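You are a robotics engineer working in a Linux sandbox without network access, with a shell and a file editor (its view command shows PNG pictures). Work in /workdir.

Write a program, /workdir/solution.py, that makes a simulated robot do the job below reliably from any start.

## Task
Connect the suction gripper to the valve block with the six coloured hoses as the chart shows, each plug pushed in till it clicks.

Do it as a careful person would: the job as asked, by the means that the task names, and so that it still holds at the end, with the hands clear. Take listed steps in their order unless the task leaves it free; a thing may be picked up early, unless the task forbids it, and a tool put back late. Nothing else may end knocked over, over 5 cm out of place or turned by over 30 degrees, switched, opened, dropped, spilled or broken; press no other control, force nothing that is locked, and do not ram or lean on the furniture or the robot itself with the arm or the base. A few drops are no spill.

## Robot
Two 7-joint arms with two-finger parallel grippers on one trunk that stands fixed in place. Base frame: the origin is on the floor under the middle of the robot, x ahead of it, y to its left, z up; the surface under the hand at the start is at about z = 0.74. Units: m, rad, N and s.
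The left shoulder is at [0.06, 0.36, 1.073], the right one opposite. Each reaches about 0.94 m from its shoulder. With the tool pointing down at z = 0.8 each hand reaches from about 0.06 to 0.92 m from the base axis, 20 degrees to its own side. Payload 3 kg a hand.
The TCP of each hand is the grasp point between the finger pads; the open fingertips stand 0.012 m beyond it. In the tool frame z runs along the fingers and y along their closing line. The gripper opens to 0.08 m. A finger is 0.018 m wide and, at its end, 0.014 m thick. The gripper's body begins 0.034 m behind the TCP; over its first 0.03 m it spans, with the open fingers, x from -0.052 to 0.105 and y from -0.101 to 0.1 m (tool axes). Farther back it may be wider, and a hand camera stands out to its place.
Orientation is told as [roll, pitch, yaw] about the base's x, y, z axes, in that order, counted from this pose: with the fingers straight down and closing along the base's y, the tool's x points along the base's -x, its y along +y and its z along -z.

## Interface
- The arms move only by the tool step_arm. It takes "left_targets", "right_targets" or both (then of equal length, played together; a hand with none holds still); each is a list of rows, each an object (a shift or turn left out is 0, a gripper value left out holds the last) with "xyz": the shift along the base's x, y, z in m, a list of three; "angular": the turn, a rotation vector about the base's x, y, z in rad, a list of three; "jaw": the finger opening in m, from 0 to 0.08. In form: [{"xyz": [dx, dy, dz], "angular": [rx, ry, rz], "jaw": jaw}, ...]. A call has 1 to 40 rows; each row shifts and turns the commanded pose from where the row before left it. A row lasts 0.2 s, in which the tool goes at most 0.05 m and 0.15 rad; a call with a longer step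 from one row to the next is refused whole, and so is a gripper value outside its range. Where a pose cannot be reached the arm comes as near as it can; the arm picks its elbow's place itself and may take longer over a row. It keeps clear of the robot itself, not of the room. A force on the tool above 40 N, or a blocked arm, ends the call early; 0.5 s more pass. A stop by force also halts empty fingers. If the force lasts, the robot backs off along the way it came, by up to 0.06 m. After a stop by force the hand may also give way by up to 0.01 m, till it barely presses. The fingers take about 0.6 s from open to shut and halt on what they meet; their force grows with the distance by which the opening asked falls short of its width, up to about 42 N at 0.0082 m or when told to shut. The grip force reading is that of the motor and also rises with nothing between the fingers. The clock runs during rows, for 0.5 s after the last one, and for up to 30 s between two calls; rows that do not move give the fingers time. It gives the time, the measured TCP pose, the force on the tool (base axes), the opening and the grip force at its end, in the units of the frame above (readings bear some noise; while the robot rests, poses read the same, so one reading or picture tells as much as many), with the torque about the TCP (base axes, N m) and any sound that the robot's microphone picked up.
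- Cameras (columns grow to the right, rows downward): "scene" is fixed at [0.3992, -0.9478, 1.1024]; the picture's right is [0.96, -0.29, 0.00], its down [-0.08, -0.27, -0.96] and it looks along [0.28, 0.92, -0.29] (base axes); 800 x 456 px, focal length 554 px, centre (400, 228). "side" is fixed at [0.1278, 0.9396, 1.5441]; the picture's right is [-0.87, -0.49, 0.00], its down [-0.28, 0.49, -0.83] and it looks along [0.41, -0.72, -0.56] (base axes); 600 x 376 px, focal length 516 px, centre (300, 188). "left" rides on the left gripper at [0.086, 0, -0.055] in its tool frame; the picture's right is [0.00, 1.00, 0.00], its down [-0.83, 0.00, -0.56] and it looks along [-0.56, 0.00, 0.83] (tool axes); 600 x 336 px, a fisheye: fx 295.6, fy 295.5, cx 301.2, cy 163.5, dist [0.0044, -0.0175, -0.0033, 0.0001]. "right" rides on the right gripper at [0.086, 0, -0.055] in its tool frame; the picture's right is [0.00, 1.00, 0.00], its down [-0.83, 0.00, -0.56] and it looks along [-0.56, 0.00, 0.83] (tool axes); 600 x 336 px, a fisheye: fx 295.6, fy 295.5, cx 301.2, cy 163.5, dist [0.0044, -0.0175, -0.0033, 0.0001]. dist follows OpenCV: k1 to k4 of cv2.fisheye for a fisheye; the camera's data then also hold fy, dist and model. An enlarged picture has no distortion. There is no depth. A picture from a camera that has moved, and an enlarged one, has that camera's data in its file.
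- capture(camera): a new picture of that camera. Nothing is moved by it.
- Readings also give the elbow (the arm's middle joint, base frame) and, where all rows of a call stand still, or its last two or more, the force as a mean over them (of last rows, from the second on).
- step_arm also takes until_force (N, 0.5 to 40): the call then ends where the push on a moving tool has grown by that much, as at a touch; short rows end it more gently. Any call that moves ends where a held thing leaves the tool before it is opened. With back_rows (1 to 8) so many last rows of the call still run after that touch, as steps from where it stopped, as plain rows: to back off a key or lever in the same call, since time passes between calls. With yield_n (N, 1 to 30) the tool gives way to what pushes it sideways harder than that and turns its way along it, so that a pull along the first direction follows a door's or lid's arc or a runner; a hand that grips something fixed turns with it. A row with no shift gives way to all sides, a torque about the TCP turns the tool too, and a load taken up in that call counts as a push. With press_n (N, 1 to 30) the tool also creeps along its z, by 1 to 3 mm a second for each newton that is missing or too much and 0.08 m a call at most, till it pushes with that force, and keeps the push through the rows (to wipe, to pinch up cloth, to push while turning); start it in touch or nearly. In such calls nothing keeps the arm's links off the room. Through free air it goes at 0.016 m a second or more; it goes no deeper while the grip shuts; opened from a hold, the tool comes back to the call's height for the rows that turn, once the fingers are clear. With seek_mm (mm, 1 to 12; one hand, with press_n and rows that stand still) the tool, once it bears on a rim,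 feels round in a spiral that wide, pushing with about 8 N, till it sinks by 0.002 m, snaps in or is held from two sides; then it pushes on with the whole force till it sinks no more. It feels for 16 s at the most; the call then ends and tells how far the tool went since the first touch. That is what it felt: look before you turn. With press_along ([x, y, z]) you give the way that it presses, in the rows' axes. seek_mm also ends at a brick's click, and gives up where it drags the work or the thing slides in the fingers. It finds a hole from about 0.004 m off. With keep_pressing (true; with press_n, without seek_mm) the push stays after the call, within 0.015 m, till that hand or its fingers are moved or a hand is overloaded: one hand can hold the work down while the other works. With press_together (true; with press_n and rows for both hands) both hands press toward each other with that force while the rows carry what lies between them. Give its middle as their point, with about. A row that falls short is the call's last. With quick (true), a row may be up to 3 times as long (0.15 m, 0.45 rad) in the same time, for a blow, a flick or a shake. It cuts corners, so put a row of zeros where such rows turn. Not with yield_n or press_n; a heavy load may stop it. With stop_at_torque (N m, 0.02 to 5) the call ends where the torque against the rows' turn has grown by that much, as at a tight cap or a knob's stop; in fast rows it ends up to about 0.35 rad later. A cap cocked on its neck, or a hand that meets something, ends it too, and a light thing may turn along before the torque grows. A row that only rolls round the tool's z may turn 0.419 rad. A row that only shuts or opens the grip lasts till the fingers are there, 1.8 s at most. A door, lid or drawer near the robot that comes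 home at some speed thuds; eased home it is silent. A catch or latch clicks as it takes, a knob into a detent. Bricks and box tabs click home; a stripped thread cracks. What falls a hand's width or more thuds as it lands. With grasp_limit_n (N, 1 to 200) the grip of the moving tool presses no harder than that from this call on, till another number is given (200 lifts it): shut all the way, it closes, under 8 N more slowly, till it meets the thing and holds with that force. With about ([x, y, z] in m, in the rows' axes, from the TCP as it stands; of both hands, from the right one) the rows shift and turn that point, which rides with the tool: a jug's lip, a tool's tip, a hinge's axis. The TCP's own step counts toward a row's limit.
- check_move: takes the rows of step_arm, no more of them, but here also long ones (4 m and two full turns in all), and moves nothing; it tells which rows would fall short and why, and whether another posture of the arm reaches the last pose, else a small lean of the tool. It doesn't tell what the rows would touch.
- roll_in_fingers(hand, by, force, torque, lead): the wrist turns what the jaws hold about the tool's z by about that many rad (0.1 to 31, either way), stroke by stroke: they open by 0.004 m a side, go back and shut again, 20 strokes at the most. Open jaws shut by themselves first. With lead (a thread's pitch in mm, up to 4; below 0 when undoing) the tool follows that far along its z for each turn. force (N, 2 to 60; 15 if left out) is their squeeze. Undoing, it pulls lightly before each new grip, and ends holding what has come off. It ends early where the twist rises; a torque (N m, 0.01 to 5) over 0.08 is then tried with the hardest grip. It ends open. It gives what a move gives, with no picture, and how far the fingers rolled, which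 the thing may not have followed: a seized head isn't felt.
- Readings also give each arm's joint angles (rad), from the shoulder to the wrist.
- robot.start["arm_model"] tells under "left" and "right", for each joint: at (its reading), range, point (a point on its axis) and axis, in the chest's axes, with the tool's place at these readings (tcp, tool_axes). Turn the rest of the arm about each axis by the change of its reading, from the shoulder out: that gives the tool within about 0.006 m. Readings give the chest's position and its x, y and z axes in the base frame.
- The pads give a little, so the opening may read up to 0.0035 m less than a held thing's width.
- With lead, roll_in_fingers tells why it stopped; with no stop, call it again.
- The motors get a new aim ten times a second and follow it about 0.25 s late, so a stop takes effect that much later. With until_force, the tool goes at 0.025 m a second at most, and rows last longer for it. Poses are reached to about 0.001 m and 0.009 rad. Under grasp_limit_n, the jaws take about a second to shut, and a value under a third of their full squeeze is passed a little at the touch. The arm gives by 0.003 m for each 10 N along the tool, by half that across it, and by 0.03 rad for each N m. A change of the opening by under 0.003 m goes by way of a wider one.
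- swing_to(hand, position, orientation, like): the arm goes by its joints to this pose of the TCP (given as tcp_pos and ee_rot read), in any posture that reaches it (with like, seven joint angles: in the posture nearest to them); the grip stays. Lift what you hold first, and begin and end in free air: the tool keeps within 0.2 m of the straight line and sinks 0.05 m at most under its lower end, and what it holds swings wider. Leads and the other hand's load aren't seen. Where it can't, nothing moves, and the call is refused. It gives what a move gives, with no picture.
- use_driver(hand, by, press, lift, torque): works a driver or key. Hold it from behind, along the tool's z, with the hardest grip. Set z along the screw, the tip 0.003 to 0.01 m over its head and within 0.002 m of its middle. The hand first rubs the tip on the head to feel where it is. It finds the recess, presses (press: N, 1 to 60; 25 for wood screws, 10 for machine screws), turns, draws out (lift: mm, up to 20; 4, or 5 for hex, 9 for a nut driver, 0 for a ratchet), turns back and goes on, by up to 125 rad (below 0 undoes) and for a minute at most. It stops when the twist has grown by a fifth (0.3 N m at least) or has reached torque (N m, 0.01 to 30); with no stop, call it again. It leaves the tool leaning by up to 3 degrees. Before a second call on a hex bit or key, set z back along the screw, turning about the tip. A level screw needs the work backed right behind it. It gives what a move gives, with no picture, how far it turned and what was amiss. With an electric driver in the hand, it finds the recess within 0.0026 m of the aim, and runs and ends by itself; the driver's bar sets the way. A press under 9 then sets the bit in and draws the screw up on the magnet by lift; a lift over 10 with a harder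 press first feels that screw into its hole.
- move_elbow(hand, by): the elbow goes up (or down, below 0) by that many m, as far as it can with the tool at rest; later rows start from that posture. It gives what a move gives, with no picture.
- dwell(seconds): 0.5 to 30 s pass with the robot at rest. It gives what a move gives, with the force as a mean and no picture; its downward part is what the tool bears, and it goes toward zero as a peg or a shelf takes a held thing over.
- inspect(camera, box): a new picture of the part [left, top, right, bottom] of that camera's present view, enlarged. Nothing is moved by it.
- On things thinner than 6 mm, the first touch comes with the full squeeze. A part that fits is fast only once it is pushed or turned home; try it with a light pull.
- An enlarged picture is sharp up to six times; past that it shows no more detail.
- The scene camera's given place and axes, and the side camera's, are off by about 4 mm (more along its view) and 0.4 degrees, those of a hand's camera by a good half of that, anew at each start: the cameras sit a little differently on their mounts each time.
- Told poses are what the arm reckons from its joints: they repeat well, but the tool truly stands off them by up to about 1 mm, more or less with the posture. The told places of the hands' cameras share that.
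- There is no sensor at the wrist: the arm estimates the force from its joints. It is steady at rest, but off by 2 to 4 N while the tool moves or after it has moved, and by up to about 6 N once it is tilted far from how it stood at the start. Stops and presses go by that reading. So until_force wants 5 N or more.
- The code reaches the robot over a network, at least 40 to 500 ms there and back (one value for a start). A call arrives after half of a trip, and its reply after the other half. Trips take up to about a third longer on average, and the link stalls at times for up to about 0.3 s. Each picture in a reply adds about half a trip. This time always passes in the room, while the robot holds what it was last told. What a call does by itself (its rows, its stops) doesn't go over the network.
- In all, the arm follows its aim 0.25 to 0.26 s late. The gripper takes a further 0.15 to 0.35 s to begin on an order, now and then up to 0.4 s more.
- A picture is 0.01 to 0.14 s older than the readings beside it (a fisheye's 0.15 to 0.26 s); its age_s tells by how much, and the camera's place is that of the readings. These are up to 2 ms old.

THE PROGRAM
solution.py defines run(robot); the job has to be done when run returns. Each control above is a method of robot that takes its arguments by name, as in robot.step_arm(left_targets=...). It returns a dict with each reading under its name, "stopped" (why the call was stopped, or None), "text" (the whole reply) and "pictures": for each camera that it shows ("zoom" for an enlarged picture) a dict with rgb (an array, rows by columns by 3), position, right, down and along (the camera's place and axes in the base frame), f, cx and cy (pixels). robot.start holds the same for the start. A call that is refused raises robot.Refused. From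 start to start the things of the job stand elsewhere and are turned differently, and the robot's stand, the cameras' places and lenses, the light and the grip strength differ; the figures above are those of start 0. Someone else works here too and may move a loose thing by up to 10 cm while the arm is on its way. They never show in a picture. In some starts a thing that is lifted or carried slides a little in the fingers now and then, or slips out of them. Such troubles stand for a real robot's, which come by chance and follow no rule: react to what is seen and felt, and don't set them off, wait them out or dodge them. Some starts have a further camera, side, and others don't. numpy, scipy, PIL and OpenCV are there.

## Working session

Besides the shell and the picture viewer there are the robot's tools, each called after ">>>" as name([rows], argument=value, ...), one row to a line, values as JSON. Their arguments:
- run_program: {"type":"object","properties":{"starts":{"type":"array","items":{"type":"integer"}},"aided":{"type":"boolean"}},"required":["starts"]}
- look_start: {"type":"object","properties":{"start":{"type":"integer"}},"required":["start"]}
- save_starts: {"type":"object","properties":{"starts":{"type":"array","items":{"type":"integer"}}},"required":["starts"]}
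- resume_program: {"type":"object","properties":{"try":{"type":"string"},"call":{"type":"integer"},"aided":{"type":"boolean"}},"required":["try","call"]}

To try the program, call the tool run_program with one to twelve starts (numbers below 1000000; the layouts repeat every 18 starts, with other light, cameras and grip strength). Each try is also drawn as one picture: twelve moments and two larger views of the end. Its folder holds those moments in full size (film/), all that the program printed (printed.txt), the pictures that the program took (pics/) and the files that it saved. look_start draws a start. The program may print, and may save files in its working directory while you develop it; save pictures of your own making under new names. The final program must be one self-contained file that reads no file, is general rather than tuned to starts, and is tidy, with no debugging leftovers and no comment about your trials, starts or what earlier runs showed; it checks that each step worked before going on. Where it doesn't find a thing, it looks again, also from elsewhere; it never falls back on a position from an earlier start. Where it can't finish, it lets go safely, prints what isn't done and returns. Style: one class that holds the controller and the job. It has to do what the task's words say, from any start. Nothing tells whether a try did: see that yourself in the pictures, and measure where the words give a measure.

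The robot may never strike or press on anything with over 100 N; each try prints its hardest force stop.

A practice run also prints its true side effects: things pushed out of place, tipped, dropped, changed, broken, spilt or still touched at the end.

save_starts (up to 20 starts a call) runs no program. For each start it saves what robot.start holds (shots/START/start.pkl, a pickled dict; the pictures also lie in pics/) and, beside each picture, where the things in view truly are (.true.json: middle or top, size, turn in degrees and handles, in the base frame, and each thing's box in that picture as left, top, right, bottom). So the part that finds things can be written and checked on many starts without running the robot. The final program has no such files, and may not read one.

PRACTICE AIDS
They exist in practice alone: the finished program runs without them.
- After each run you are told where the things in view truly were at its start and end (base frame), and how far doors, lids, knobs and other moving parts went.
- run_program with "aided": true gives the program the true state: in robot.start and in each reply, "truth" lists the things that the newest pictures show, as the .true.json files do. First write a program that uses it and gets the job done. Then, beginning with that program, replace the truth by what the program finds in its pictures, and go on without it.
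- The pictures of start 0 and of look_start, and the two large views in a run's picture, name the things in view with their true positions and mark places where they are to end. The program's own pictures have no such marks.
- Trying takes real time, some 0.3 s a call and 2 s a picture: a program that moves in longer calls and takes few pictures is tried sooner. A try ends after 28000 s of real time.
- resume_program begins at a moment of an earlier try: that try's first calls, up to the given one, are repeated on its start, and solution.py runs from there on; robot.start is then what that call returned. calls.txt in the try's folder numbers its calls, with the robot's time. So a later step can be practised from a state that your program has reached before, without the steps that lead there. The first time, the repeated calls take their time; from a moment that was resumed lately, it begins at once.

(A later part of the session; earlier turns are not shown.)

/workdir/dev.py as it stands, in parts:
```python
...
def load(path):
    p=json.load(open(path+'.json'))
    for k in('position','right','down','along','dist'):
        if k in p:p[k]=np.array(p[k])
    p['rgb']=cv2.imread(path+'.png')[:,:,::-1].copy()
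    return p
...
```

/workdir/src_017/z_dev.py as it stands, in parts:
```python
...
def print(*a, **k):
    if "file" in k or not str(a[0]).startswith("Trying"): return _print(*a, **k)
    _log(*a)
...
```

```bash
cd /workdir && sed -n 1,290p src/d_job.py
```

```text
# ---------------------------------------------------------------------------- the job

class Setback(Exception):
    """A step that did not work out; the job goes on from what is then seen."""


class HoseJob:
    def __init__(self, robot):
        self.robot = robot
        self.reply = robot.start
        self.heard = ""
        self.pose = {hand: np.zeros(6) for hand in HANDS}
        self.axes = {}
        for hand in HANDS:
            self.take_reading(hand)
        chest, chest_axes = np.array(self.reply["chest position"]), np.array(self.reply["chest axes"])
        shoulders = {hand: chest + self.reply["arm_model"][hand]["point"][0] @ chest_axes for hand in HANDS}
        self.site = Record(shoulders=shoulders, rows={}, ports={}, solids=[], misses=[], seated={},
                           face=0.78, middle=0.0)
        self.camera_error = {}
        self.held = {hand: None for hand in HANDS}
        self.failures = dict.fromkeys(COLOURS, 0)
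        self.table_view = None

    # ------------------------------------------------------------------------ moving

    def take_reading(self, hand):
        """Counts further moves of a hand from its measured pose."""
        turn = Rotation.from_euler("xyz", self.reply[hand + "_ee_rot"])
        yaw, pitch, lean = turn.as_euler("ZYX")
        self.axes[hand] = turn.as_matrix() @ TOOL_DOWN
        self.pose[hand] = make_pose(self.reply[hand + "_tcp_pos"], wrap(yaw, self.pose[hand][3]), -pitch, lean)

    def listen(self, reply):
        self.heard += " ".join(line for line in reply["text"].splitlines() if line.startswith("heard"))

    def row_to(self, hand, pose, jaw):
        axes = tool_axes(pose)
        row = {"xyz": (pose - self.pose[hand])[:3].tolist(),
               "angular": Rotation.from_matrix(axes @ self.axes[hand].T).as_rotvec().tolist()}
        self.pose[hand], self.axes[hand] = pose, axes
        return row if jaw is None else {**row, "jaw": float(jaw)}

    def step(self, rows, **options):
        """Sends rows to the hands; tells whether they got to the end. Raises if a hand lost its hold."""
        try:
            self.reply = self.robot.step_arm(**{hand + "_targets": rows[hand] for hand in rows}, **options)
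        except self.robot.Refused as refusal:
            for hand in rows:
                self.take_reading(hand)
            raise Setback(f"a move was refused ({refusal})") from refusal
        self.listen(self.reply)
        arrived = not self.reply["stopped"] and all(
            np.linalg.norm(self.pose[hand][:3] - self.reply[hand + "_tcp_pos"]) < 0.02 for hand in rows)
        for hand in () if arrived else rows:
            self.take_reading(hand)
        for hand, grip in self.held.items():
            if grip and self.reply[hand + "_width"] < 0.6 * grip.width:
                self.held[hand] = None
                self.set_jaw(hand, 0.02)
                raise Setback(f"the {grip.colour} hose slipped from the {hand} hand")
        return arrived

    def follow(self, paths, pace=0.035, jaws=None, **options):
        """Leads hands through their waypoints together, pace m a row, or up to a touch if that is asked."""
        legs = [dict(zip(paths, leg)) for leg in zip(*paths.values())]
        while legs:
            rows, room = {hand: [] for hand in paths}, 40
            while legs:
                spans = np.array([goal - self.pose[hand] for hand, goal in legs[0].items()])
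                count = min(39, int(np.ceil(max(np.linalg.norm(spans[:, :3], axis=1).max() / pace,
                                                np.linalg.norm(spans[:, 3:], axis=1).max() / 0.11))))
                room -= count + 1
                if room < 0:
                    break
                for hand, goal in legs.pop(0).items():
                    track = [*np.linspace(self.pose[hand], goal, count + 1)[1:], goal]
                    rows[hand] += [self.row_to(hand, pose, (jaws or {}).get(hand)) for pose in track]
            if not self.step(rows, **options) and "until_force" not in options:
                raise Setback(f"a move ended early ({self.reply['stopped'] or 'it fell short'})")

    def go(self, hand, *path, jaw=None, **options):
        self.follow({hand: path}, jaws={hand: jaw}, **options)

    def go_exactly(self, hand, pose, **options):
        """Goes to a pose in free air and makes up for what the readings then show to be missing."""
        self.go(hand, pose, **options)
        self.take_reading(hand)
        if np.linalg.norm((self.pose[hand] - pose)[:3]) > 0.001 or np.abs(self.pose[hand] - pose)[3:].max() > 0.015:
            self.go(hand, pose)
        self.pose[hand], self.axes[hand] = pose, tool_axes(pose)

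    def set_jaw(self, hand, jaw):
        self.step({hand: [{"jaw": float(jaw)}]})

    def travel(self, targets, **options):
        """Moves hands to these poses over the blocks; an empty hand that is in the way steps aside."""
        for hand in set(HANDS) - set(targets):
            if not self.held[hand] and not hands_apart({**self.pose, **targets}):
                targets = {**targets, hand: self.beside(hand, self.survey_pose(hand), targets[OTHER[hand]])}
        paths = {}
        for hand, target in targets.items():
            start, end = (at_height(pose, max(pose[2], TRAVEL_HEIGHT)) for pose in (self.pose[hand], target))
            midway = (start + end) / 2
            if any(gap_to(hand_points(pose), self.site.solids) < 0.01 for pose in np.linspace(start, end, 8)):
                midway[0] = min(midway[0], self.site.face - 0.2)
            paths[hand] = [start, midway, end, target]
        self.follow(paths, **options)

    def unwind(self, hand):
        """Brings an arm whose joints have wound up back to its first posture, with the tool where it is."""
        first = self.robot.start[hand + "_joint angles"]
        if np.abs(np.subtract(self.reply[hand + "_joint angles"], first))[[0, 2, 4]].max() > 1.5:
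            with contextlib.suppress(self.robot.Refused):
                self.reply = self.robot.swing_to(hand=hand, position=self.reply[hand + "_tcp_pos"],
                                                 orientation=self.reply[hand + "_ee_rot"], like=first)
                self.take_reading(hand)

    def beside(self, hand, pose, other):
        """The pose, moved outward till it is clear of the other hand."""
        while not hands_apart({hand: pose, OTHER[hand]: other}):
            pose = shifted(pose, [0, 0.02 * SIDE[hand], 0])
        return drawn_in(self.site, hand, pose)

    # ------------------------------------------------------------------------ looking

    def camera_axes(self, hand):
        return CAMERA_AXES @ self.axes[hand].T

    def look(self, hand, box=None):
        """A picture from a hand's camera, or an enlarged part of it, with the outlines of both hands."""
        reply = self.robot.inspect(camera=hand, box=box) if box else self.robot.capture(camera=hand)
        self.listen(reply)
        picture = dict(reply["pictures"]["zoom" if box else hand])
        picture["position"] = picture["position"] + self.camera_error[hand] @ self.camera_axes(hand)
        outlines = {name: [carried(self.pose[name], part) for part in hand_parts(round(self.reply[name + "_width"], 3))]
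                    for name in HANDS}
        picture["hands"] = outlines[hand][:2] + outlines[OTHER[hand]]
        return picture

    def survey_pose(self, hand, view=0):
        """Poses to look at the table from: the front, the ends of the blocks, and nearer the blocks."""
        back, out, yaw, tilt = [(0.274, 0.25, 0.0, 0.0), (-0.04, 0.36, -1.9, -0.1), (0.15, 0.42, 0.0, -0.2)][view % 3]
        site, side = self.site, SIDE[hand]
        return drawn_in(site, hand, make_pose([site.face - back, site.middle + side * out, SURVEY_HEIGHT], side * yaw, tilt))

    def look_from(self, poses):
        """A picture from each of these hands, with its fingers open and out of the way."""
        for hand in list(poses):
            if self.held[OTHER[hand]]:
                poses[hand] = self.beside(hand, poses[hand], self.pose[OTHER[hand]])
        self.travel(poses, jaws=dict.fromkeys(poses, 0.08))
        return {hand: self.look(hand) for hand in poses}

    def map_of(self, pictures, x_span, y_span, step, *details):
        return top_view(pictures, x_span, y_span, step, [box_corners(box) for box in self.site.solids], *details)

    def survey(self, hands, views=(0,)):
        """A map of the table, from the cameras of these hands."""
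        pictures = []
        for view in views:
            pictures += self.look_from({hand: self.survey_pose(hand, view) for hand in hands}).values()
            for hand in hands if view == 0 else ():
                self.unwind(hand)
        face, middle = self.site.face, self.site.middle
        return self.map_of(pictures, (face - 0.38, face + 0.2), (middle - 0.75, middle + 0.75), 0.0015)

    def port_view(self, hand):
        row = self.site.rows[hand]
        return make_pose(np.array([*row[:2], TRAVEL_HEIGHT]) - 0.06 * ahead(row[2]), row[2], 0.2)

    def find_blocks(self):
        """Finds the port rows, and which of the two blocks is the black suction gripper."""
        site, pictures = self.site, {hand: [self.robot.start["pictures"][hand]] for hand in HANDS}
        self.camera_error = {hand: np.zeros(3) for hand in HANDS}
        site.solids = [make_box(np.zeros(3), np.eye(3), (0.0, 2.0), (-1.0, 1.0), (0.0, TABLE))]
        for back, out in (0.27, 0.25), (0.2, 0.17), (0.32, 0.35):
            far = self.look_from({hand: make_pose([site.face - back, SIDE[hand] * out, SURVEY_HEIGHT]) for hand in HANDS})
            site.rows = {hand: spot_ports(far[hand], (0.66, 0.95), sorted((0.0, SIDE[hand] * 0.45))) for hand in HANDS}
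            if site.rows["left"][1] - site.rows["right"][1] < 0.28:
                continue
            near = self.look_from({hand: self.port_view(hand) for hand in HANDS})
            fits = {}
            for hand in HANDS:
                pictures[hand] += [far[hand], near[hand]]
                error = camera_error(pictures[hand])
                near[hand]["position"] = near[hand]["position"] + error @ camera_axes(near[hand])
                fits[hand] = (*fit_ports(near[hand], site.rows[hand]), error)
            if min(score for _, score, _ in fits.values()) > 0.3:
                break
        else:
            raise Setback("the two rows of ports were not found")
        for hand in HANDS:
            site.rows[hand], _, self.camera_error[hand] = fits[hand]
        suction = min(HANDS, key=lambda hand: block_shade(near[hand], site.rows[hand]))
        site.solids = [box for hand in HANDS for box in block_solids(site.rows[hand], hand == suction)]
        site.face = min(row[0] for row in site.rows.values())
        site.middle = np.mean([row[1] for row in site.rows.values()])
        return suction

    def read_chart(self, suction):
        """Reads which two ports each hose joins; suction is the hand on the lettered block's side."""
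        site = self.site
        spans = (site.face, site.face + 0.28), (site.middle - 0.36, site.middle + 0.36)
        for back, rise, aside in (0.15, 0.0, 0.0), (0.08, 0.03, 0.05), (0.2, 0.06, -0.06), (0.1, 0.06, -0.1):
            poses = {hand: make_pose([site.face - back, site.middle + SIDE[hand] * 0.17, SURVEY_HEIGHT + rise], 0, 0.4)
                     for hand in HANDS}
            chart = max((find_chart(picture, *spans) for picture in self.look_from(poses).values()), key=lambda fit: fit[2])[0]
            column = chart_points(chart, LETTER_COLUMN, BAR_HEIGHTS)
            y = column[:, 1].mean() + aside
            hand = "left" if y > 0 else "right"
            pose = make_pose([min(site.face - back, column[-1, 0] - 0.25), y, SURVEY_HEIGHT + rise], 0, 0.4)
            picture = self.look_from({hand: drawn_in(site, hand, pose)})[hand]
            chart, colours, clarity = find_chart(picture, chart[0] + np.array([-0.03, 0.03]), chart[1] + np.array([-0.04, 0.04]))
            middle = project(picture, chart_points(chart, LETTER_COLUMN, BAR_HEIGHTS)).mean(0)
            left, top = np.clip(middle - 80, 0, np.array(picture["rgb"].shape[1::-1]) - 161).astype(int).tolist()
            letters, lead = read_letters(self.look(hand, [left, top, left + 160, top + 160]), chart)
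            if clarity > 0.3 and lead > 0.08:
                site.solids.append(chart_solid(chart))
                site.ports = {OTHER[suction]: dict(zip(colours, range(6))), suction: dict(zip(colours, letters))}
                return
        raise Setback("the chart could not be read")

    def plugged(self, colour):
        """The hands whose end of a hose is plugged in."""
        return [hand for hand in HANDS if (colour, hand) in self.site.seated]

    def wanting(self, colour):
        """The hands that have neither taken nor plugged in their end of a hose."""
        return [hand for hand in HANDS if not self.held[hand] and hand not in self.plugged(colour)]

    def loose_ends(self, view, colour):
        """The ends of a hose that is not plugged in, each by the empty hand that is to take it."""
        hands = self.wanting(colour)
        ends = find_ends(view, colour, [self.pose[hand] for hand in HANDS if self.held[hand]])[:len(hands)]
        if len(ends) == 1 and len(hands) == 2:
            ends.append(far_end(colour, ends[0].course))
        return dict(zip(hands, sorted(ends, key=lambda end: -end.place[1])))

    def look_closely(self, hand, grip):
        """The grip as it is best taken, by a picture from just above it; None if there is none near."""
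        spans = grip.place[:, None] + [-0.075, 0.075]
        view = self.map_of([self.look(hand)], *spans, 0.0006, TABLE + grip.radius, self.table_view)
        if grip.radius == PLUG_RADIUS:
            plugs = [plug for plug in view.plugs[grip.colour] if distance(plug.middle, grip.place) < 0.04]
            end = hose_end(view, grip.colour, plugs[0], 0.05) if plugs else None
        else:
            end = stretch_near(view, grip.colour, grip.place, grip.heading, grip.slack)
        grips = [near for near in (find_grips(self.site, hand, view, end) if end else [])
                 if abs(near.pose[3] - grip.pose[3]) < 0.8 and near.cost < grip.cost + 1.1
                 and hands_apart({**self.pose, hand: near.pose})]
        return grips[0] if grips else None

    # ------------------------------------------------------------------------ handling

    def take(self, grips):
        """Takes these grips, without lifting; tells whether all hold. A hand that fails stays empty."""
        places = {hand: grip.place for hand, grip in grips.items()}
        try:
            self.travel({hand: shifted(grip.pose, UP * HOVER) for hand, grip in grips.items()},
                        jaws={hand: grip.jaw for hand, grip in grips.items()})
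            for hand, planned in grips.items():
                grip = self.look_closely(hand, planned)
                if grip:
                    places[hand] = grip.place
                    self.close_on(hand, grip, grip.pose)
        finally:
            self.site.misses += [(grips[hand].colour, places[hand]) for hand in grips if not self.held[hand]]
        return all(self.held[hand] for hand in grips)

    def close_on(self, hand, grip, pose):
        """Comes down round a plug or hose and shuts the fingers; backs off unless they hold just that."""
        self.go(hand, shifted(pose, UP * 0.04), jaw=grip.jaw)
        self.go_exactly(hand, shifted(pose, UP * 0.02), pace=0.02)
        self.go(hand, pose, pace=0.002, until_force=8)
        if self.reply[hand + "_tcp_pos"][2] < pose[2] + 0.003:
            self.set_jaw(hand, 0.0)
            grip.width = self.reply[hand + "_width"]
            if (0.01 if grip.ready else 0.001) < grip.width < 2 * grip.radius + 0.0003:
                grip.pose[2] += self.reply[hand + "_tcp_pos"][2] - pose[2]
                self.held[hand] = grip
                return
            self.set_jaw(hand, grip.jaw)
        self.go(hand, shifted(self.pose[hand], UP * HOVER))

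    def let_go(self, hand):
        grip, self.held[hand] = self.held[hand], None
        self.set_jaw(hand, 2 * grip.radius + 0.01)
        self.go(hand, at_height(self.pose[hand], TRAVEL_HEIGHT))
```

```bash
cd /workdir && sed -n 290,530p src/d_job.py
```

```text
    def lifting_paths(self, hands, height):
        """Waypoints that lift a hose straight up, and then clear of the blocks."""
        raised = {hand: at_height(self.pose[hand], max(self.pose[hand][2], height)) for hand in hands}
        back = [min(0.0, self.site.face - 0.08 - min(pose[0] for pose in raised.values())), 0, 0]
        return {hand: [pose, shifted(pose, back)] for hand, pose in raised.items()}

    def draw(self, hand, pose):
        """Pulls the held hose along its length, so that its other plug trails over the table."""
        self.go(hand, at_height(self.pose[hand], DRAWING_HEIGHT), pose, pace=0.02)

    def relay(self, hand, view):
        """Lifts the whole of the held hose and lays it in front of the blocks, keeping hold of it."""
        path = plan_relaying(self.site, hand, view, self.held[hand], self.pose[hand])
        if path:
            self.make_way(OTHER[hand])
            self.go(hand, at_height(self.pose[hand], max(self.pose[hand][2], DRAWING_HEIGHT)), *path, pace=0.025)

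    def lay_out(self, hand):
        """Lays the hand's end of the hose at a free place, and lets go."""
        site, grip = self.site, self.held[hand]
        if behind_blocks(site, self.pose[hand]) and not self.held[OTHER[hand]]:
            self.relay(hand, self.table_view)
        laying = plan_laying(site, hand, self.table_view, self.held, self.pose[hand])
        if not laying:
            return self.lay_down(hand)
        paths = self.lifting_paths(laying, laying[hand][0][2])
        if len(laying) == 1:
            self.make_way(OTHER[hand])
        self.follow({name: paths[name] + laying[name] for name in laying}, pace=0.025)
        self.go(hand, at_height(self.pose[hand], grip.pose[2] + 0.003), pace=0.003, until_force=8)
        self.let_go(hand)

    def lay_down(self, hand):
        """Lays the hose down below the hand, or as near as there is room."""
        place = self.held[hand].pose.copy()
        place[[0, 1, 3]] = max(self.pose[hand][0], self.site.face - 0.2), *self.pose[hand][[1, 3]]
        place = drawn_in(self.site, hand, shifted(place, UP * 0.003))
        self.travel({hand: shifted(place, UP * 0.03)}, pace=0.025)
        self.go(hand, place, pace=0.003, until_force=8)
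        self.let_go(hand)

    def make_way(self, hand):
        self.travel({hand: drawn_in(self.site, hand, shifted(self.survey_pose(hand), [0, SIDE[hand] * 0.2, 0]))})

    def put_down(self):
        """Empties the hands over the table."""
        for hand in HANDS * 3:
            with contextlib.suppress(Setback):
                if self.held[hand]:
                    free = OTHER[hand] in self.wanting(self.held[hand].colour)
                    (self.lay_out if free else self.lay_down)(hand)
        for hand in HANDS:
            with contextlib.suppress(Setback):
                if self.held[hand]:
                    self.let_go(hand)

    def carry_to_ports(self, colour):
        """Brings the held plugs in front of their ports, high enough to clear the other plugs."""
        site, hands = self.site, [hand for hand in HANDS if self.held[hand]]
        before = {hand: at_height(shifted(seat_pose(site, hand, colour, self.held[hand].pose),
                                          -STANDOFF * ahead(site.rows[hand][2])), TRAVEL_HEIGHT - 0.04) for hand in hands}
        if len(hands) == 2:
            before["right"] = self.beside("right", before["right"], before["left"])
        else:
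            self.make_way(OTHER[hands[0]])
        self.follow({hand: path + [shifted(before[hand], [-0.02, 0, 0.04]), before[hand]]
                     for hand, path in self.lifting_paths(hands, TRAVEL_HEIGHT).items()}, pace=0.025)

    def push_in(self, hand, colour):
        """Pushes the held plug into its port till it clicks, and lets go."""
        seat = seat_pose(self.site, hand, colour, self.held[hand].pose)
        along = ahead(seat[3])
        before = shifted(seat, -STANDOFF * along)
        self.go(hand, at_height(before, self.pose[hand][2]), shifted(before, UP * 0.02), pace=0.025)
        clicks = self.heard.count("snap")
        for seek in 6, 11:
            self.go_exactly(hand, before, pace=0.012)
            self.go(hand, shifted(seat, 0.01 * along), pace=0.002, until_force=23)
            if self.heard.count("snap") == clicks:
                self.step({hand: [{}] * 3}, press_n=22, seek_mm=seek, press_along=along.tolist())
                self.take_reading(hand)
            if self.heard.count("snap") == clicks:
                # A plug that is pitched in the fingers finds its hole off height, and jams till it is levelled.
                levelling = 0.009 * np.sign(seat[2] - self.pose[hand][2]) * UP
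                self.go(hand, shifted(self.pose[hand], 0.013 * along + levelling), pace=0.0015, until_force=28)
            if self.heard.count("snap") > clicks:
                self.site.seated[colour, hand] = plug_solid(port_of(self.site, hand, colour), seat[3])
                return self.let_go(hand)
            self.go(hand, shifted(self.pose[hand], -((self.pose[hand] - before)[:3] @ along) * along), pace=0.01)
        self.held[hand].ready = False
        raise Setback(f"the {colour} plug in the {hand} hand did not click")

    def pull_out(self, hand, colour):
        """Takes a plug out of its port again and keeps hold of it, so that its hose can be drawn and laid."""
        del self.site.seated[colour, hand]
        grip, other = port_grip(self.site, hand, colour), OTHER[hand]
        seat = seat_pose(self.site, hand, colour, grip.pose)
        targets = {hand: shifted(seat, UP * HOVER)}
        if self.held[other]:
            targets[other] = self.beside(other, self.pose[other], seat)
        self.travel(targets, jaws={hand: grip.jaw})
        self.close_on(hand, grip, seat)
        if self.held[hand]:
            self.go(hand, shifted(seat, -0.03 * ahead(seat[3])), pace=0.002, until_force=20)
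            if distance(self.pose[hand], seat) < 0.02:
                self.let_go(hand)
                raise Setback(f"the {colour} plug does not come out")
            self.go(hand, at_height(self.pose[hand], DRAWING_HEIGHT), pace=0.02)

    def plug_in(self, colour):
        """Pushes in the held plugs, the one with the less certain grip first."""
        self.carry_to_ports(colour)
        for hand in sorted((hand for hand in HANDS if self.held[hand]), key=lambda hand: -self.held[hand].cost):
            self.push_in(hand, colour)
            if self.held[OTHER[hand]]:
                self.make_way(hand)

    def connect(self, colour, ends):
        """Gets each loose plug of a hose into a hand, and pushes them in."""
        view, draws, snags = self.table_view, 0, 0
        for _ in range(26):
            if colour not in self.unfinished():
                return
            busy = {hand: self.pose[hand] for hand in HANDS if self.held[hand]}
            unready = [hand for hand in busy if not self.held[hand].ready]
            try:
                if not unready and not self.wanting(colour):
                    return self.plug_in(colour)
                if self.plugged(colour):
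                    view = None
                    self.pull_out(*self.plugged(colour), colour)
                    continue
                if unready:
                    view = None
                    self.lay_out(unready[0])
                    continue
                if not view:
                    view = self.survey(self.wanting(colour), views=(0, 2) if snags % 2 else (0,))
                    ends = self.loose_ends(view, colour)
                ends = {hand: end for hand, end in ends.items() if hand not in busy}
                grips = choose_grips(self.site, view, ends, busy)
                goal, cost = None, np.inf
                if busy:
                    (holder, pose), = busy.items()
                    goal, cost = plan_drawing(self.site, holder, view, ends.get(OTHER[holder]), pose)
                if draws < 4 + snags and cost < min((grip.cost for grip in grips.values()), default=np.inf):
                    view, draws = None, draws + 1
                    self.draw(holder, goal)
                elif not grips or not self.take(grips):
                    snags += 1
                    if busy and snags % 3 == 0:
                        self.relay(holder, view)
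                    view = None
            except Setback as setback:
                print(f"Trying again: {setback}.")
                view = None
            if snags > (10 if any(self.held.values()) else 4):
                break
        raise Setback(f"the plugs of the {colour} hose could not be got at")

    def bring_in(self, ends):
        """Lays an end that hangs over the edge on the table; tells whether there was one to take."""
        hanging = [(hand, end) for hand, end in ends.items() if overhangs(self.table_view, end)]
        grips = choose_grips(self.site, self.table_view, dict(hanging[:1]), {})
        if grips and self.take(grips):
            self.lay_out(*grips)
        return bool(grips)

    # ------------------------------------------------------------------------ the whole

    def unfinished(self):
        return [colour for colour in COLOURS if len(self.plugged(colour)) < 2]

    def next_hose(self):
        """The hose to do next, and its loose ends: one that lies on top, near the blocks or the table's edge."""
        for views in (0,), (0, 1), (0, 2):
            self.table_view = view = self.survey(HANDS, views)
            for colour in filter(self.plugged, self.unfinished()):
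                return colour, {}
            found = {colour: self.loose_ends(view, colour) for colour in self.unfinished()}
            costs = {}
            for colour, ends in found.items():
                grips = choose_grips(self.site, view, ends, {})
                if grips:
                    first = max(ends.values(), key=lambda end: end.trust)
                    urgency = (4 * (look_up(view, view.inland, first.course).min() < 0.02)
                               + 6 * any(overhangs(view, end) for end in ends.values()))
                    depth = self.site.face - np.percentile(first.course[:, 0], [50, 100]).mean()
                    costs[colour] = (0.3 * sum(grips[hand].cost if hand in grips else 1.5 for hand in ends) + 30 * depth
                                     + 0.8 * len(lying_on(view, first) & set(found)) + 2.5 * self.failures[colour] - urgency)
            if costs and (all(found.values()) or len(views) > 1):
                colour = min(costs, key=costs.get)
                return colour, found[colour]
        self.site.misses.clear()
        raise Setback("no loose hose was found that can be taken")

    def check_ports(self):
        """Looks at all ports, and takes those off the list that don't show their plug pushed home."""
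        self.heard = ""
        pictures = self.look_from({hand: self.port_view(hand) for hand in HANDS})
        for hand, picture in pictures.items():
            shown = port_colours(picture, self.site.rows[hand], 0.01)
            for colour, port in self.site.ports[hand].items():
                if shown[colour][port] < 0.45:
                    self.site.seated.pop((colour, hand), None)

    def run(self):
        patience, rescues = 24, 0
        while self.unfinished() and patience > 0:
            colour = None
            try:
                if not self.site.ports:
                    self.read_chart(self.find_blocks())
                colour, ends = self.next_hose()
                if rescues < 4 and self.bring_in(ends):
                    rescues += 1
                else:
                    self.connect(colour, ends)
                if not self.unfinished() or "pop" in self.heard:
                    self.check_ports()
            except Setback as setback:
                print(f"Trying again: {setback}.")
                if colour:
                    self.failures[colour] += 1
                self.put_down()
            patience -= 1 if colour else 5
        with contextlib.suppress(Setback):
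            self.travel({hand: self.survey_pose(hand) for hand in HANDS})
        left = self.unfinished()
        print("Not connected: " + ", ".join(left) + "." if left else "All six hoses are connected.")


def run(robot):
    HoseJob(robot).run()
```

```bash
cd /workdir; ls runs | tail -5; ls runs/* -d | tail -3; cat hl; cat src/z_dev.py
```

```text
017_start507
017_start511
017_start513
017_start514
017_start521
runs/017_start513
runs/017_start514
runs/017_start521
#!/usr/bin/env python3
"""compact log: hl run start [t0 t1] [-a]  (-a: also the single calls)"""
import sys,re,os
a=[x for x in sys.argv[1:] if x!='-a']; full='-a' in sys.argv
t0=float(a[2]) if len(a)>2 else 0; t1=float(a[3]) if len(a)>3 else 1e9; t=0; W=int(os.environ.get('W',130)); out=[]
for l in open(f'/workdir/runs/{a[0]}_start{a[1]}/log.txt'):
    m=re.match(r'\s*(\d+\.\d) ',l)
    if m: t=float(m[1])
    if not t0<=t<=t1: continue
    l=re.sub(r'"(left|right) joints allow[^"]*",? ?','',l)
    l=re.sub(r"'stopped in row[^']*as much as[^']*'",'touch' if full else '',l)
    if not full: l=re.sub(r"'heard: snap',? ?",'',l)
    l=re.sub(r'np.float\d*|array|\.jpg| 0\. *(?=\])','',l); l=re.sub(r'\s+',' ',l).replace('[ ','[').replace(' ]',']').replace('0.','.').strip() if not m else ('%d '%t+re.sub(r'(?<!\d)0\.(?=\d)','.',re.sub(r'\s+',' ',l[m.end():])).replace('[ ','[').replace(' ]',']').strip())
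    if l in('[]','[,]'): continue
    if not full and re.search(r'^\d+ (#|ends|m\d+_map|fit_ports|letters|chart|blocks|gripped|carry_to|draw |lay_out|port_col)',l): continue
    if not full:
        l=re.sub(r' (jaw|d)=\.(009|026)|[{}\']|_close|_next| seat.*','',l)
        m2=re.match(r'\d+ close (\w) \w+ (\w+) \[.*\](.*)',l)
        if m2 and out: out[-1]+=' > '+m2[1]+m2[2][0]+re.sub(r' jaw=\S+| None','',m2[3]); continue
        if ' push_in' in l and out: out[-1]+=' | IN '+l.split()[2]; continue
    out.append(l[:W if m else 330])
print('\n'.join(out))


# ===== development logging (not part of the final program)
import time as _t, pickle as _pk, traceback as _tb
np.set_printoptions(precision=4, suppress=True, linewidth=200)
_LOG = open("log.txt", "w"); _T0 = _t.time(); _N = [0]; _J = [None]
_BGR = dict(red=(0,0,255),orange=(0,140,255),yellow=(0,255,255),green=(0,255,0),blue=(255,80,0),black=(255,0,255))
def _log(*a):
    print("%6.1f" % _J[0].reply["clock"], *a, file=_LOG, flush=True)
def _g(g):
    return None if g is None else "%s %s %s d=%.3f jaw=%.3f c=%.2f" % (g.colour, ("SHALLOW" if g.lift == SHALLOW else "READY") if g.ready else "plug" if g.radius > .005 else "hose", g.pose.round(3), g.slack, g.jaw, g.cost)
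def _draw(view, ends=(), grips=(), name="map"):
    im = (np.clip(view.image*200, 0, 255)).astype(np.uint8)[:, :, ::-1].copy(); im[view.inland <= 0] //= 2; im[~view.seen] = (90, 60, 60)
    px = lambda p: np.int32(((p-view.origin)/view.step)[..., ::-1]*16)
    for e in ends:
        for q in px(e.course[::2]): cv2.circle(im, tuple(map(int, q)), 10, (255, 255, 255), -1, cv2.LINE_AA, 4)
        if e.plug: cv2.polylines(im, [px(local_points(e.plug.middle, e.plug.heading, np.array([[-.024,.011],[.01,.011],[.03,0],[.01,-.011],[-.024,-.011]])))], True, _BGR[e.colour], 1, cv2.LINE_AA, 4)
    for g in grips:
        for s in (1, -1):
            cv2.polylines(im, [px(local_points(g.pose[:2], g.pose[3], np.array([[-.009,g.jaw/2],[.009,g.jaw/2],[.009,g.jaw/2+.014],[-.009,g.jaw/2+.014]])*[1,s]))], True, (255,255,0), 1, cv2.LINE_AA, 4)
    _N[0] += 1; f = "m%03d_%s.jpg" % (_N[0], name); cv2.imwrite(f, im[::-1, ::-1], [1, 92]); return f
def _wrap(owner, name, before=None, after=None):
    f = owner[name] if isinstance(owner, dict) else getattr(owner, name)
    def w(*a, **k):
        if before: before(*a, **k)
        try: r = f(*a, **k)
        except Setback as e:
            _log("  !!", name, e); raise
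        if after: after(r, *a, **k)
        return r
    owner.__setitem__(name, w) if isinstance(owner, dict) else setattr(owner, name, w)
_C = [0]; _CAP = 1500
class _TimeUp(BaseException): pass
class _Robot:
    def __init__(s, r): s.r = r; s.start = r.start; s.Refused = r.Refused
    def __getattr__(s, n):
        def f(**k):
            if _J[0].reply["clock"] > _CAP: raise _TimeUp
            _C[0] += 1; r = getattr(s.r, n)(**k)
            if n == "swing_to": _log("SWING", k["hand"], _J[0].reply[k["hand"]+"_joint angles"], r[k["hand"]+"_joint angles"], r["stopped"])
            if n == "step_arm":
                for h in HANDS:
                    if h + "_targets" in k:
                        print("%6.1f     #%d %s n=%d" % (r["clock"], _C[0], h[0], len(k[h+"_targets"])), {a: b for a, b in k.items() if "targets" not in a and a != "press_along"} or "", r[h+"_tcp_pos"], r[h+"_ee_rot"], "err", (1e3*(r[h+"_tcp_pos"]-_J[0].pose[h][:3])).round(1), "F", r[h+"_force"], "w", r[h+"_width"], "J", np.round(r[h+"_joint angles"], 1), file=_LOG)
                x = [l[:110 if "as much as" in l else 400] for l in r["text"].split("\n") if not l.startswith(("left_", "right_", "chest", "clock", "stops so far")) and "joints allow" not in l]
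                if x: print("           ", x, file=_LOG)
            return r
        return f
_V = [None, None]
def _fg(r, site, hand, view, end, *a): _V[:] = view, end
_wrap(globals(), "find_grips", after=_fg)
def _mv(r, s, *a, **k):
    _V[:] = r, None
    _pk.dump(dict(args=a[:5], site=s.site, pose=s.pose, held=s.held), open("v%04d.pkl" % s.reply["clock"], "wb"))
_wrap(HoseJob, "map_of", after=_mv)
_wrap(HoseJob, "find_blocks", after=lambda r, s: _log("blocks", s.site.rows, r, s.camera_error))
_wrap(globals(), "fit_ports", after=lambda r, *a: _log("fit_ports", r))
_wrap(globals(), "read_letters", after=lambda r, *a: _log("letters", r, a[1]))
_wrap(HoseJob, "read_chart", after=lambda r, s, _: _log("chart", s.site.ports))
_F = {}
def _le(r, s, view, colour):
    _F[colour] = r; _log("  ends", colour, {h[0]: (e.place.round(3), round(float(e.trust), 2)) for h, e in r.items()})
    if any(s.held.values()) or view is not s.table_view: _log("   ", _draw(view, r.values()))
_wrap(HoseJob, "loose_ends", after=_le)
_wrap(HoseJob, "next_hose", before=lambda s: _F.clear(), after=lambda r, s: _log("NEXT", r[0], "call", _C[0], _draw(s.table_view, [e for x in _F.values() for e in x.values()], choose_grips(s.site, s.table_view, r[1], {}).values(), "next")))
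_wrap(HoseJob, "take", before=lambda s, g: _log("take", {h[0]: _g(x) for h, x in g.items()}))
_wrap(HoseJob, "look_closely", after=lambda r, s, h, g: _log("close", h[0], _g(r), _V[1] and _V[1].plug and round(_V[1].plug.clarity, 2), _draw(_V[0], [_V[1]] if _V[1] else [], [r] if r else [], "close")))
_wrap(HoseJob, "close_on", after=lambda r, s, h, g, p: _log("gripped" if s.held[h] else "MISSED", h[0], getattr(g, "width", None)))
_wrap(globals(), "plan_laying", after=lambda r, *a: _log("laying", r and {h[0]: p[-1].round(3) for h, p in r.items()}))
_wrap(globals(), "plan_relaying", after=lambda r, *a: _log("RELAY", r and [p[:3].round(2) for p in r]))
_wrap(globals(), "plan_drawing", after=lambda r, *a: _log("drawing", r[0] if r[0] is None else r[0].round(3), round(float(r[1]), 2)))
for _n in ("draw", "lay_out", "lay_down", "put_down", "carry_to_ports", "check_ports", "pull_out"):
    _wrap(HoseJob, _n, before=lambda s, *a, _n=_n, **k: _log(_n, *a, k or ""))
_wrap(HoseJob, "bring_in", after=lambda r, *a: r and _log("BROUGHT IN"))
_wrap(HoseJob, "push_in", before=lambda s, h, c: _log("push_in", h[0], c, "seat", seat_pose(s.site, h, c, s.held[h].pose)))
_wrap(globals(), "port_colours", after=lambda r, *a: _log("port_colours", {c: v.round(2) for c, v in r.items()}))
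import os as _os
_K = int(_os.getcwd().split("start")[-1]) if "start" in _os.getcwd() else 0
_DONE = set()
def _slip(s, h, c):
    n = len(s.site.seated) + 1
    if 500 <= _K < 600 and n in ((2, 8, 12), (4, 7, 10), (2, 6, 10))[_K % 3] and n not in _DONE:
        _DONE.add(n); _log("INJECT SLIP", h, c)
        s.robot.step_arm(**{h + "_targets": [{"jaw": 0.035}] * 3}); s.reply = s.robot.step_arm(**{h + "_targets": [{"jaw": 0.0}]})
_wrap(HoseJob, "push_in", before=_slip)
_print = print
def print(*a, **k):
    if "file" in k or not str(a[0]).startswith("Trying"): return _print(*a, **k)
    _log(*a)
def run(robot):
    job = HoseJob(_Robot(robot)); _J[0] = job
    try: job.run()
    except _TimeUp: print("TIME CAP", job.unfinished())
    finally:
        _log("END wall %.0f" % (_t.time() - _T0)); print("clock", job.reply["clock"], "wall %.0f" % (_t.time() - _T0))
```

```bash
cd /workdir && ls shots; python - <<'E'
import pickle,glob,json,os
for d in sorted(glob.glob('shots/*'),key=lambda s:int(os.path.basename(s))):
    s=pickle.load(open(d+'/start.pkl','rb'))
    print(d,s['chest position'],s['left_tcp_pos'],s['right_tcp_pos'],list(s['pictures']))
E
```

```text
0
1
10
11
12
13
14
15
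16
17
18
19
2
20
21
22
23
24
25
26
27
28
29
3
30
31
32
33
34
35
4
5
6
7
8
9
shots/0 [0.0001, -0.0, 1.073] [0.5155, 0.2607, 1.1191] [0.5192, -0.1754, 1.0904] ['scene', 'right', 'left', 'side']
shots/1 [-0.0001, 0.0, 1.0729] [0.6428, 0.225, 1.1073] [0.4688, -0.221, 1.0783] ['scene', 'right', 'left', 'side']
shots/2 [0.0001, -0.0001, 1.0729] [0.5952, 0.2721, 1.0696] [0.6709, -0.1497, 1.1248] ['scene', 'right', 'left', 'side']
shots/3 [0.0001, 0.0001, 1.0729] [0.5652, 0.3951, 1.1221] [0.6334, -0.1785, 1.069] ['scene', 'right', 'left', 'side']
shots/4 [0.0001, -0.0001, 1.073] [0.4686, 0.2478, 1.0187] [0.501, -0.2302, 1.0562] ['scene', 'right', 'left', 'side']
shots/5 [0.0001, 0.0001, 1.0731] [0.521, 0.2189, 1.0626] [0.5953, -0.2308, 1.0272] ['scene', 'right', 'left', 'side']
shots/6 [-0.0, -0.0001, 1.073] [0.5535, 0.3484, 1.0591] [0.6151, -0.2292, 1.1168] ['scene', 'right', 'left', 'side']
shots/7 [0.0001, 0.0, 1.073] [0.5545, 0.3514, 1.0806] [0.5144, -0.1397, 1.0885] ['scene', 'right', 'left', 'side']
shots/8 [-0.0001, -0.0001, 1.0732] [0.5721, 0.2936, 1.0914] [0.5395, -0.2149, 1.1108] ['scene', 'right', 'left', 'side']
shots/9 [0.0001, 0.0, 1.073] [0.536, 0.2425, 1.0331] [0.6039, -0.2519, 1.0339] ['scene', 'right', 'left', 'side']
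shots/10 [-0.0001, -0.0, 1.0729] [0.5683, 0.3267, 1.081] [0.4988, -0.1292, 1.0638] ['scene', 'right', 'left', 'side']
shots/11 [0.0, 0.0, 1.0732] [0.5638, 0.3, 1.0171] [0.5025, -0.1659, 1.0977] ['scene', 'right', 'left', 'side']
shots/12 [0.0, 0.0001, 1.0729] [0.4881, 0.3097, 1.0413] [0.5796, -0.2061, 1.1252] ['scene', 'right', 'left', 'side']
shots/13 [-0.0, 0.0, 1.0729] [0.4776, 0.219, 1.0517] [0.5363, -0.1507, 1.1045] ['scene', 'right', 'left', 'side']
shots/14 [0.0, 0.0001, 1.0729] [0.588, 0.3549, 1.0604] [0.5835, -0.1817, 1.0737] ['scene', 'right', 'left', 'side']
shots/15 [0.0, 0.0, 1.073] [0.5662, 0.231, 1.1209] [0.5068, -0.1859, 1.0684] ['scene', 'right', 'left', 'side']
shots/16 [0.0, -0.0, 1.0732] [0.5889, 0.2908, 1.04] [0.4945, -0.1554, 1.1176] ['scene', 'right', 'left', 'side']
shots/17 [0.0001, 0.0, 1.073] [0.4883, 0.2647, 1.0645] [0.5071, -0.193, 1.1171] ['scene', 'right', 'left', 'side']
shots/18 [0.0001, -0.0, 1.0729] [0.5178, 0.2263, 1.0886] [0.4813, -0.2179, 1.0303] ['scene', 'right', 'left', 'side']
shots/19 [-0.0002, 0.0001, 1.073] [0.4985, 0.1361, 1.1043] [0.6013, -0.2629, 1.1046] ['scene', 'right', 'left', 'side']
shots/20 [-0.0, 0.0001, 1.0728] [0.4824, 0.225, 1.0953] [0.6692, -0.1279, 1.0889] ['scene', 'right', 'left', 'side']
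shots/21 [0.0002, 0.0001, 1.0731] [0.5734, 0.3601, 1.1075] [0.6874, -0.1259, 1.0978] ['scene', 'right', 'left', 'side']
shots/22 [-0.0002, 0.0001, 1.0731] [0.475, 0.223, 1.0574] [0.5068, -0.1339, 1.1019] ['scene', 'right', 'left', 'side']
shots/23 [0.0001, 0.0, 1.0731] [0.5162, 0.3344, 1.0333] [0.595, -0.2114, 1.0169] ['scene', 'right', 'left', 'side']
shots/24 [0.0001, 0.0002, 1.073] [0.5899, 0.298, 1.1227] [0.5245, -0.2264, 1.1009] ['scene', 'right', 'left', 'side']
shots/25 [-0.0001, 0.0001, 1.0731] [0.5265, 0.355, 1.1189] [0.5195, -0.0973, 1.0491] ['scene', 'right', 'left', 'side']
shots/26 [0.0, -0.0, 1.0728] [0.5773, 0.3273, 1.0695] [0.6179, -0.2354, 1.0789] ['scene', 'right', 'left', 'side']
shots/27 [-0.0001, -0.0, 1.0733] [0.5692, 0.2456, 1.0882] [0.5189, -0.205, 1.0691] ['scene', 'right', 'left', 'side']
shots/28 [-0.0001, -0.0001, 1.0729] [0.5591, 0.3306, 1.0336] [0.6085, -0.2296, 1.0663] ['scene', 'right', 'left', 'side']
shots/29 [-0.0001, 0.0, 1.0729] [0.4818, 0.3139, 1.0692] [0.5815, -0.1747, 1.0424] ['scene', 'right', 'left', 'side']
shots/30 [0.0001, 0.0, 1.0729] [0.5141, 0.2951, 1.0206] [0.4785, -0.206, 1.074] ['scene', 'right', 'left', 'side']
shots/31 [0.0, 0.0001, 1.073] [0.4327, 0.2822, 1.0458] [0.6333, -0.1954, 1.1183] ['scene', 'right', 'left', 'side']
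shots/32 [0.0001, -0.0, 1.0728] [0.5449, 0.2869, 1.0954] [0.5096, -0.2093, 1.0984] ['scene', 'right', 'left', 'side']
shots/33 [-0.0001, 0.0001, 1.073] [0.5834, 0.34, 1.0984] [0.526, -0.2297, 1.0618] ['scene', 'right', 'left', 'side']
shots/34 [0.0, 0.0, 1.073] [0.5253, 0.2957, 1.0436] [0.5124, -0.1362, 1.1176] ['scene', 'right', 'left', 'side']
shots/35 [-0.0, 0.0001, 1.0729] [0.4825, 0.3168, 1.0722] [0.6516, -0.2072, 1.1084] ['scene', 'right', 'left', 'side']
```

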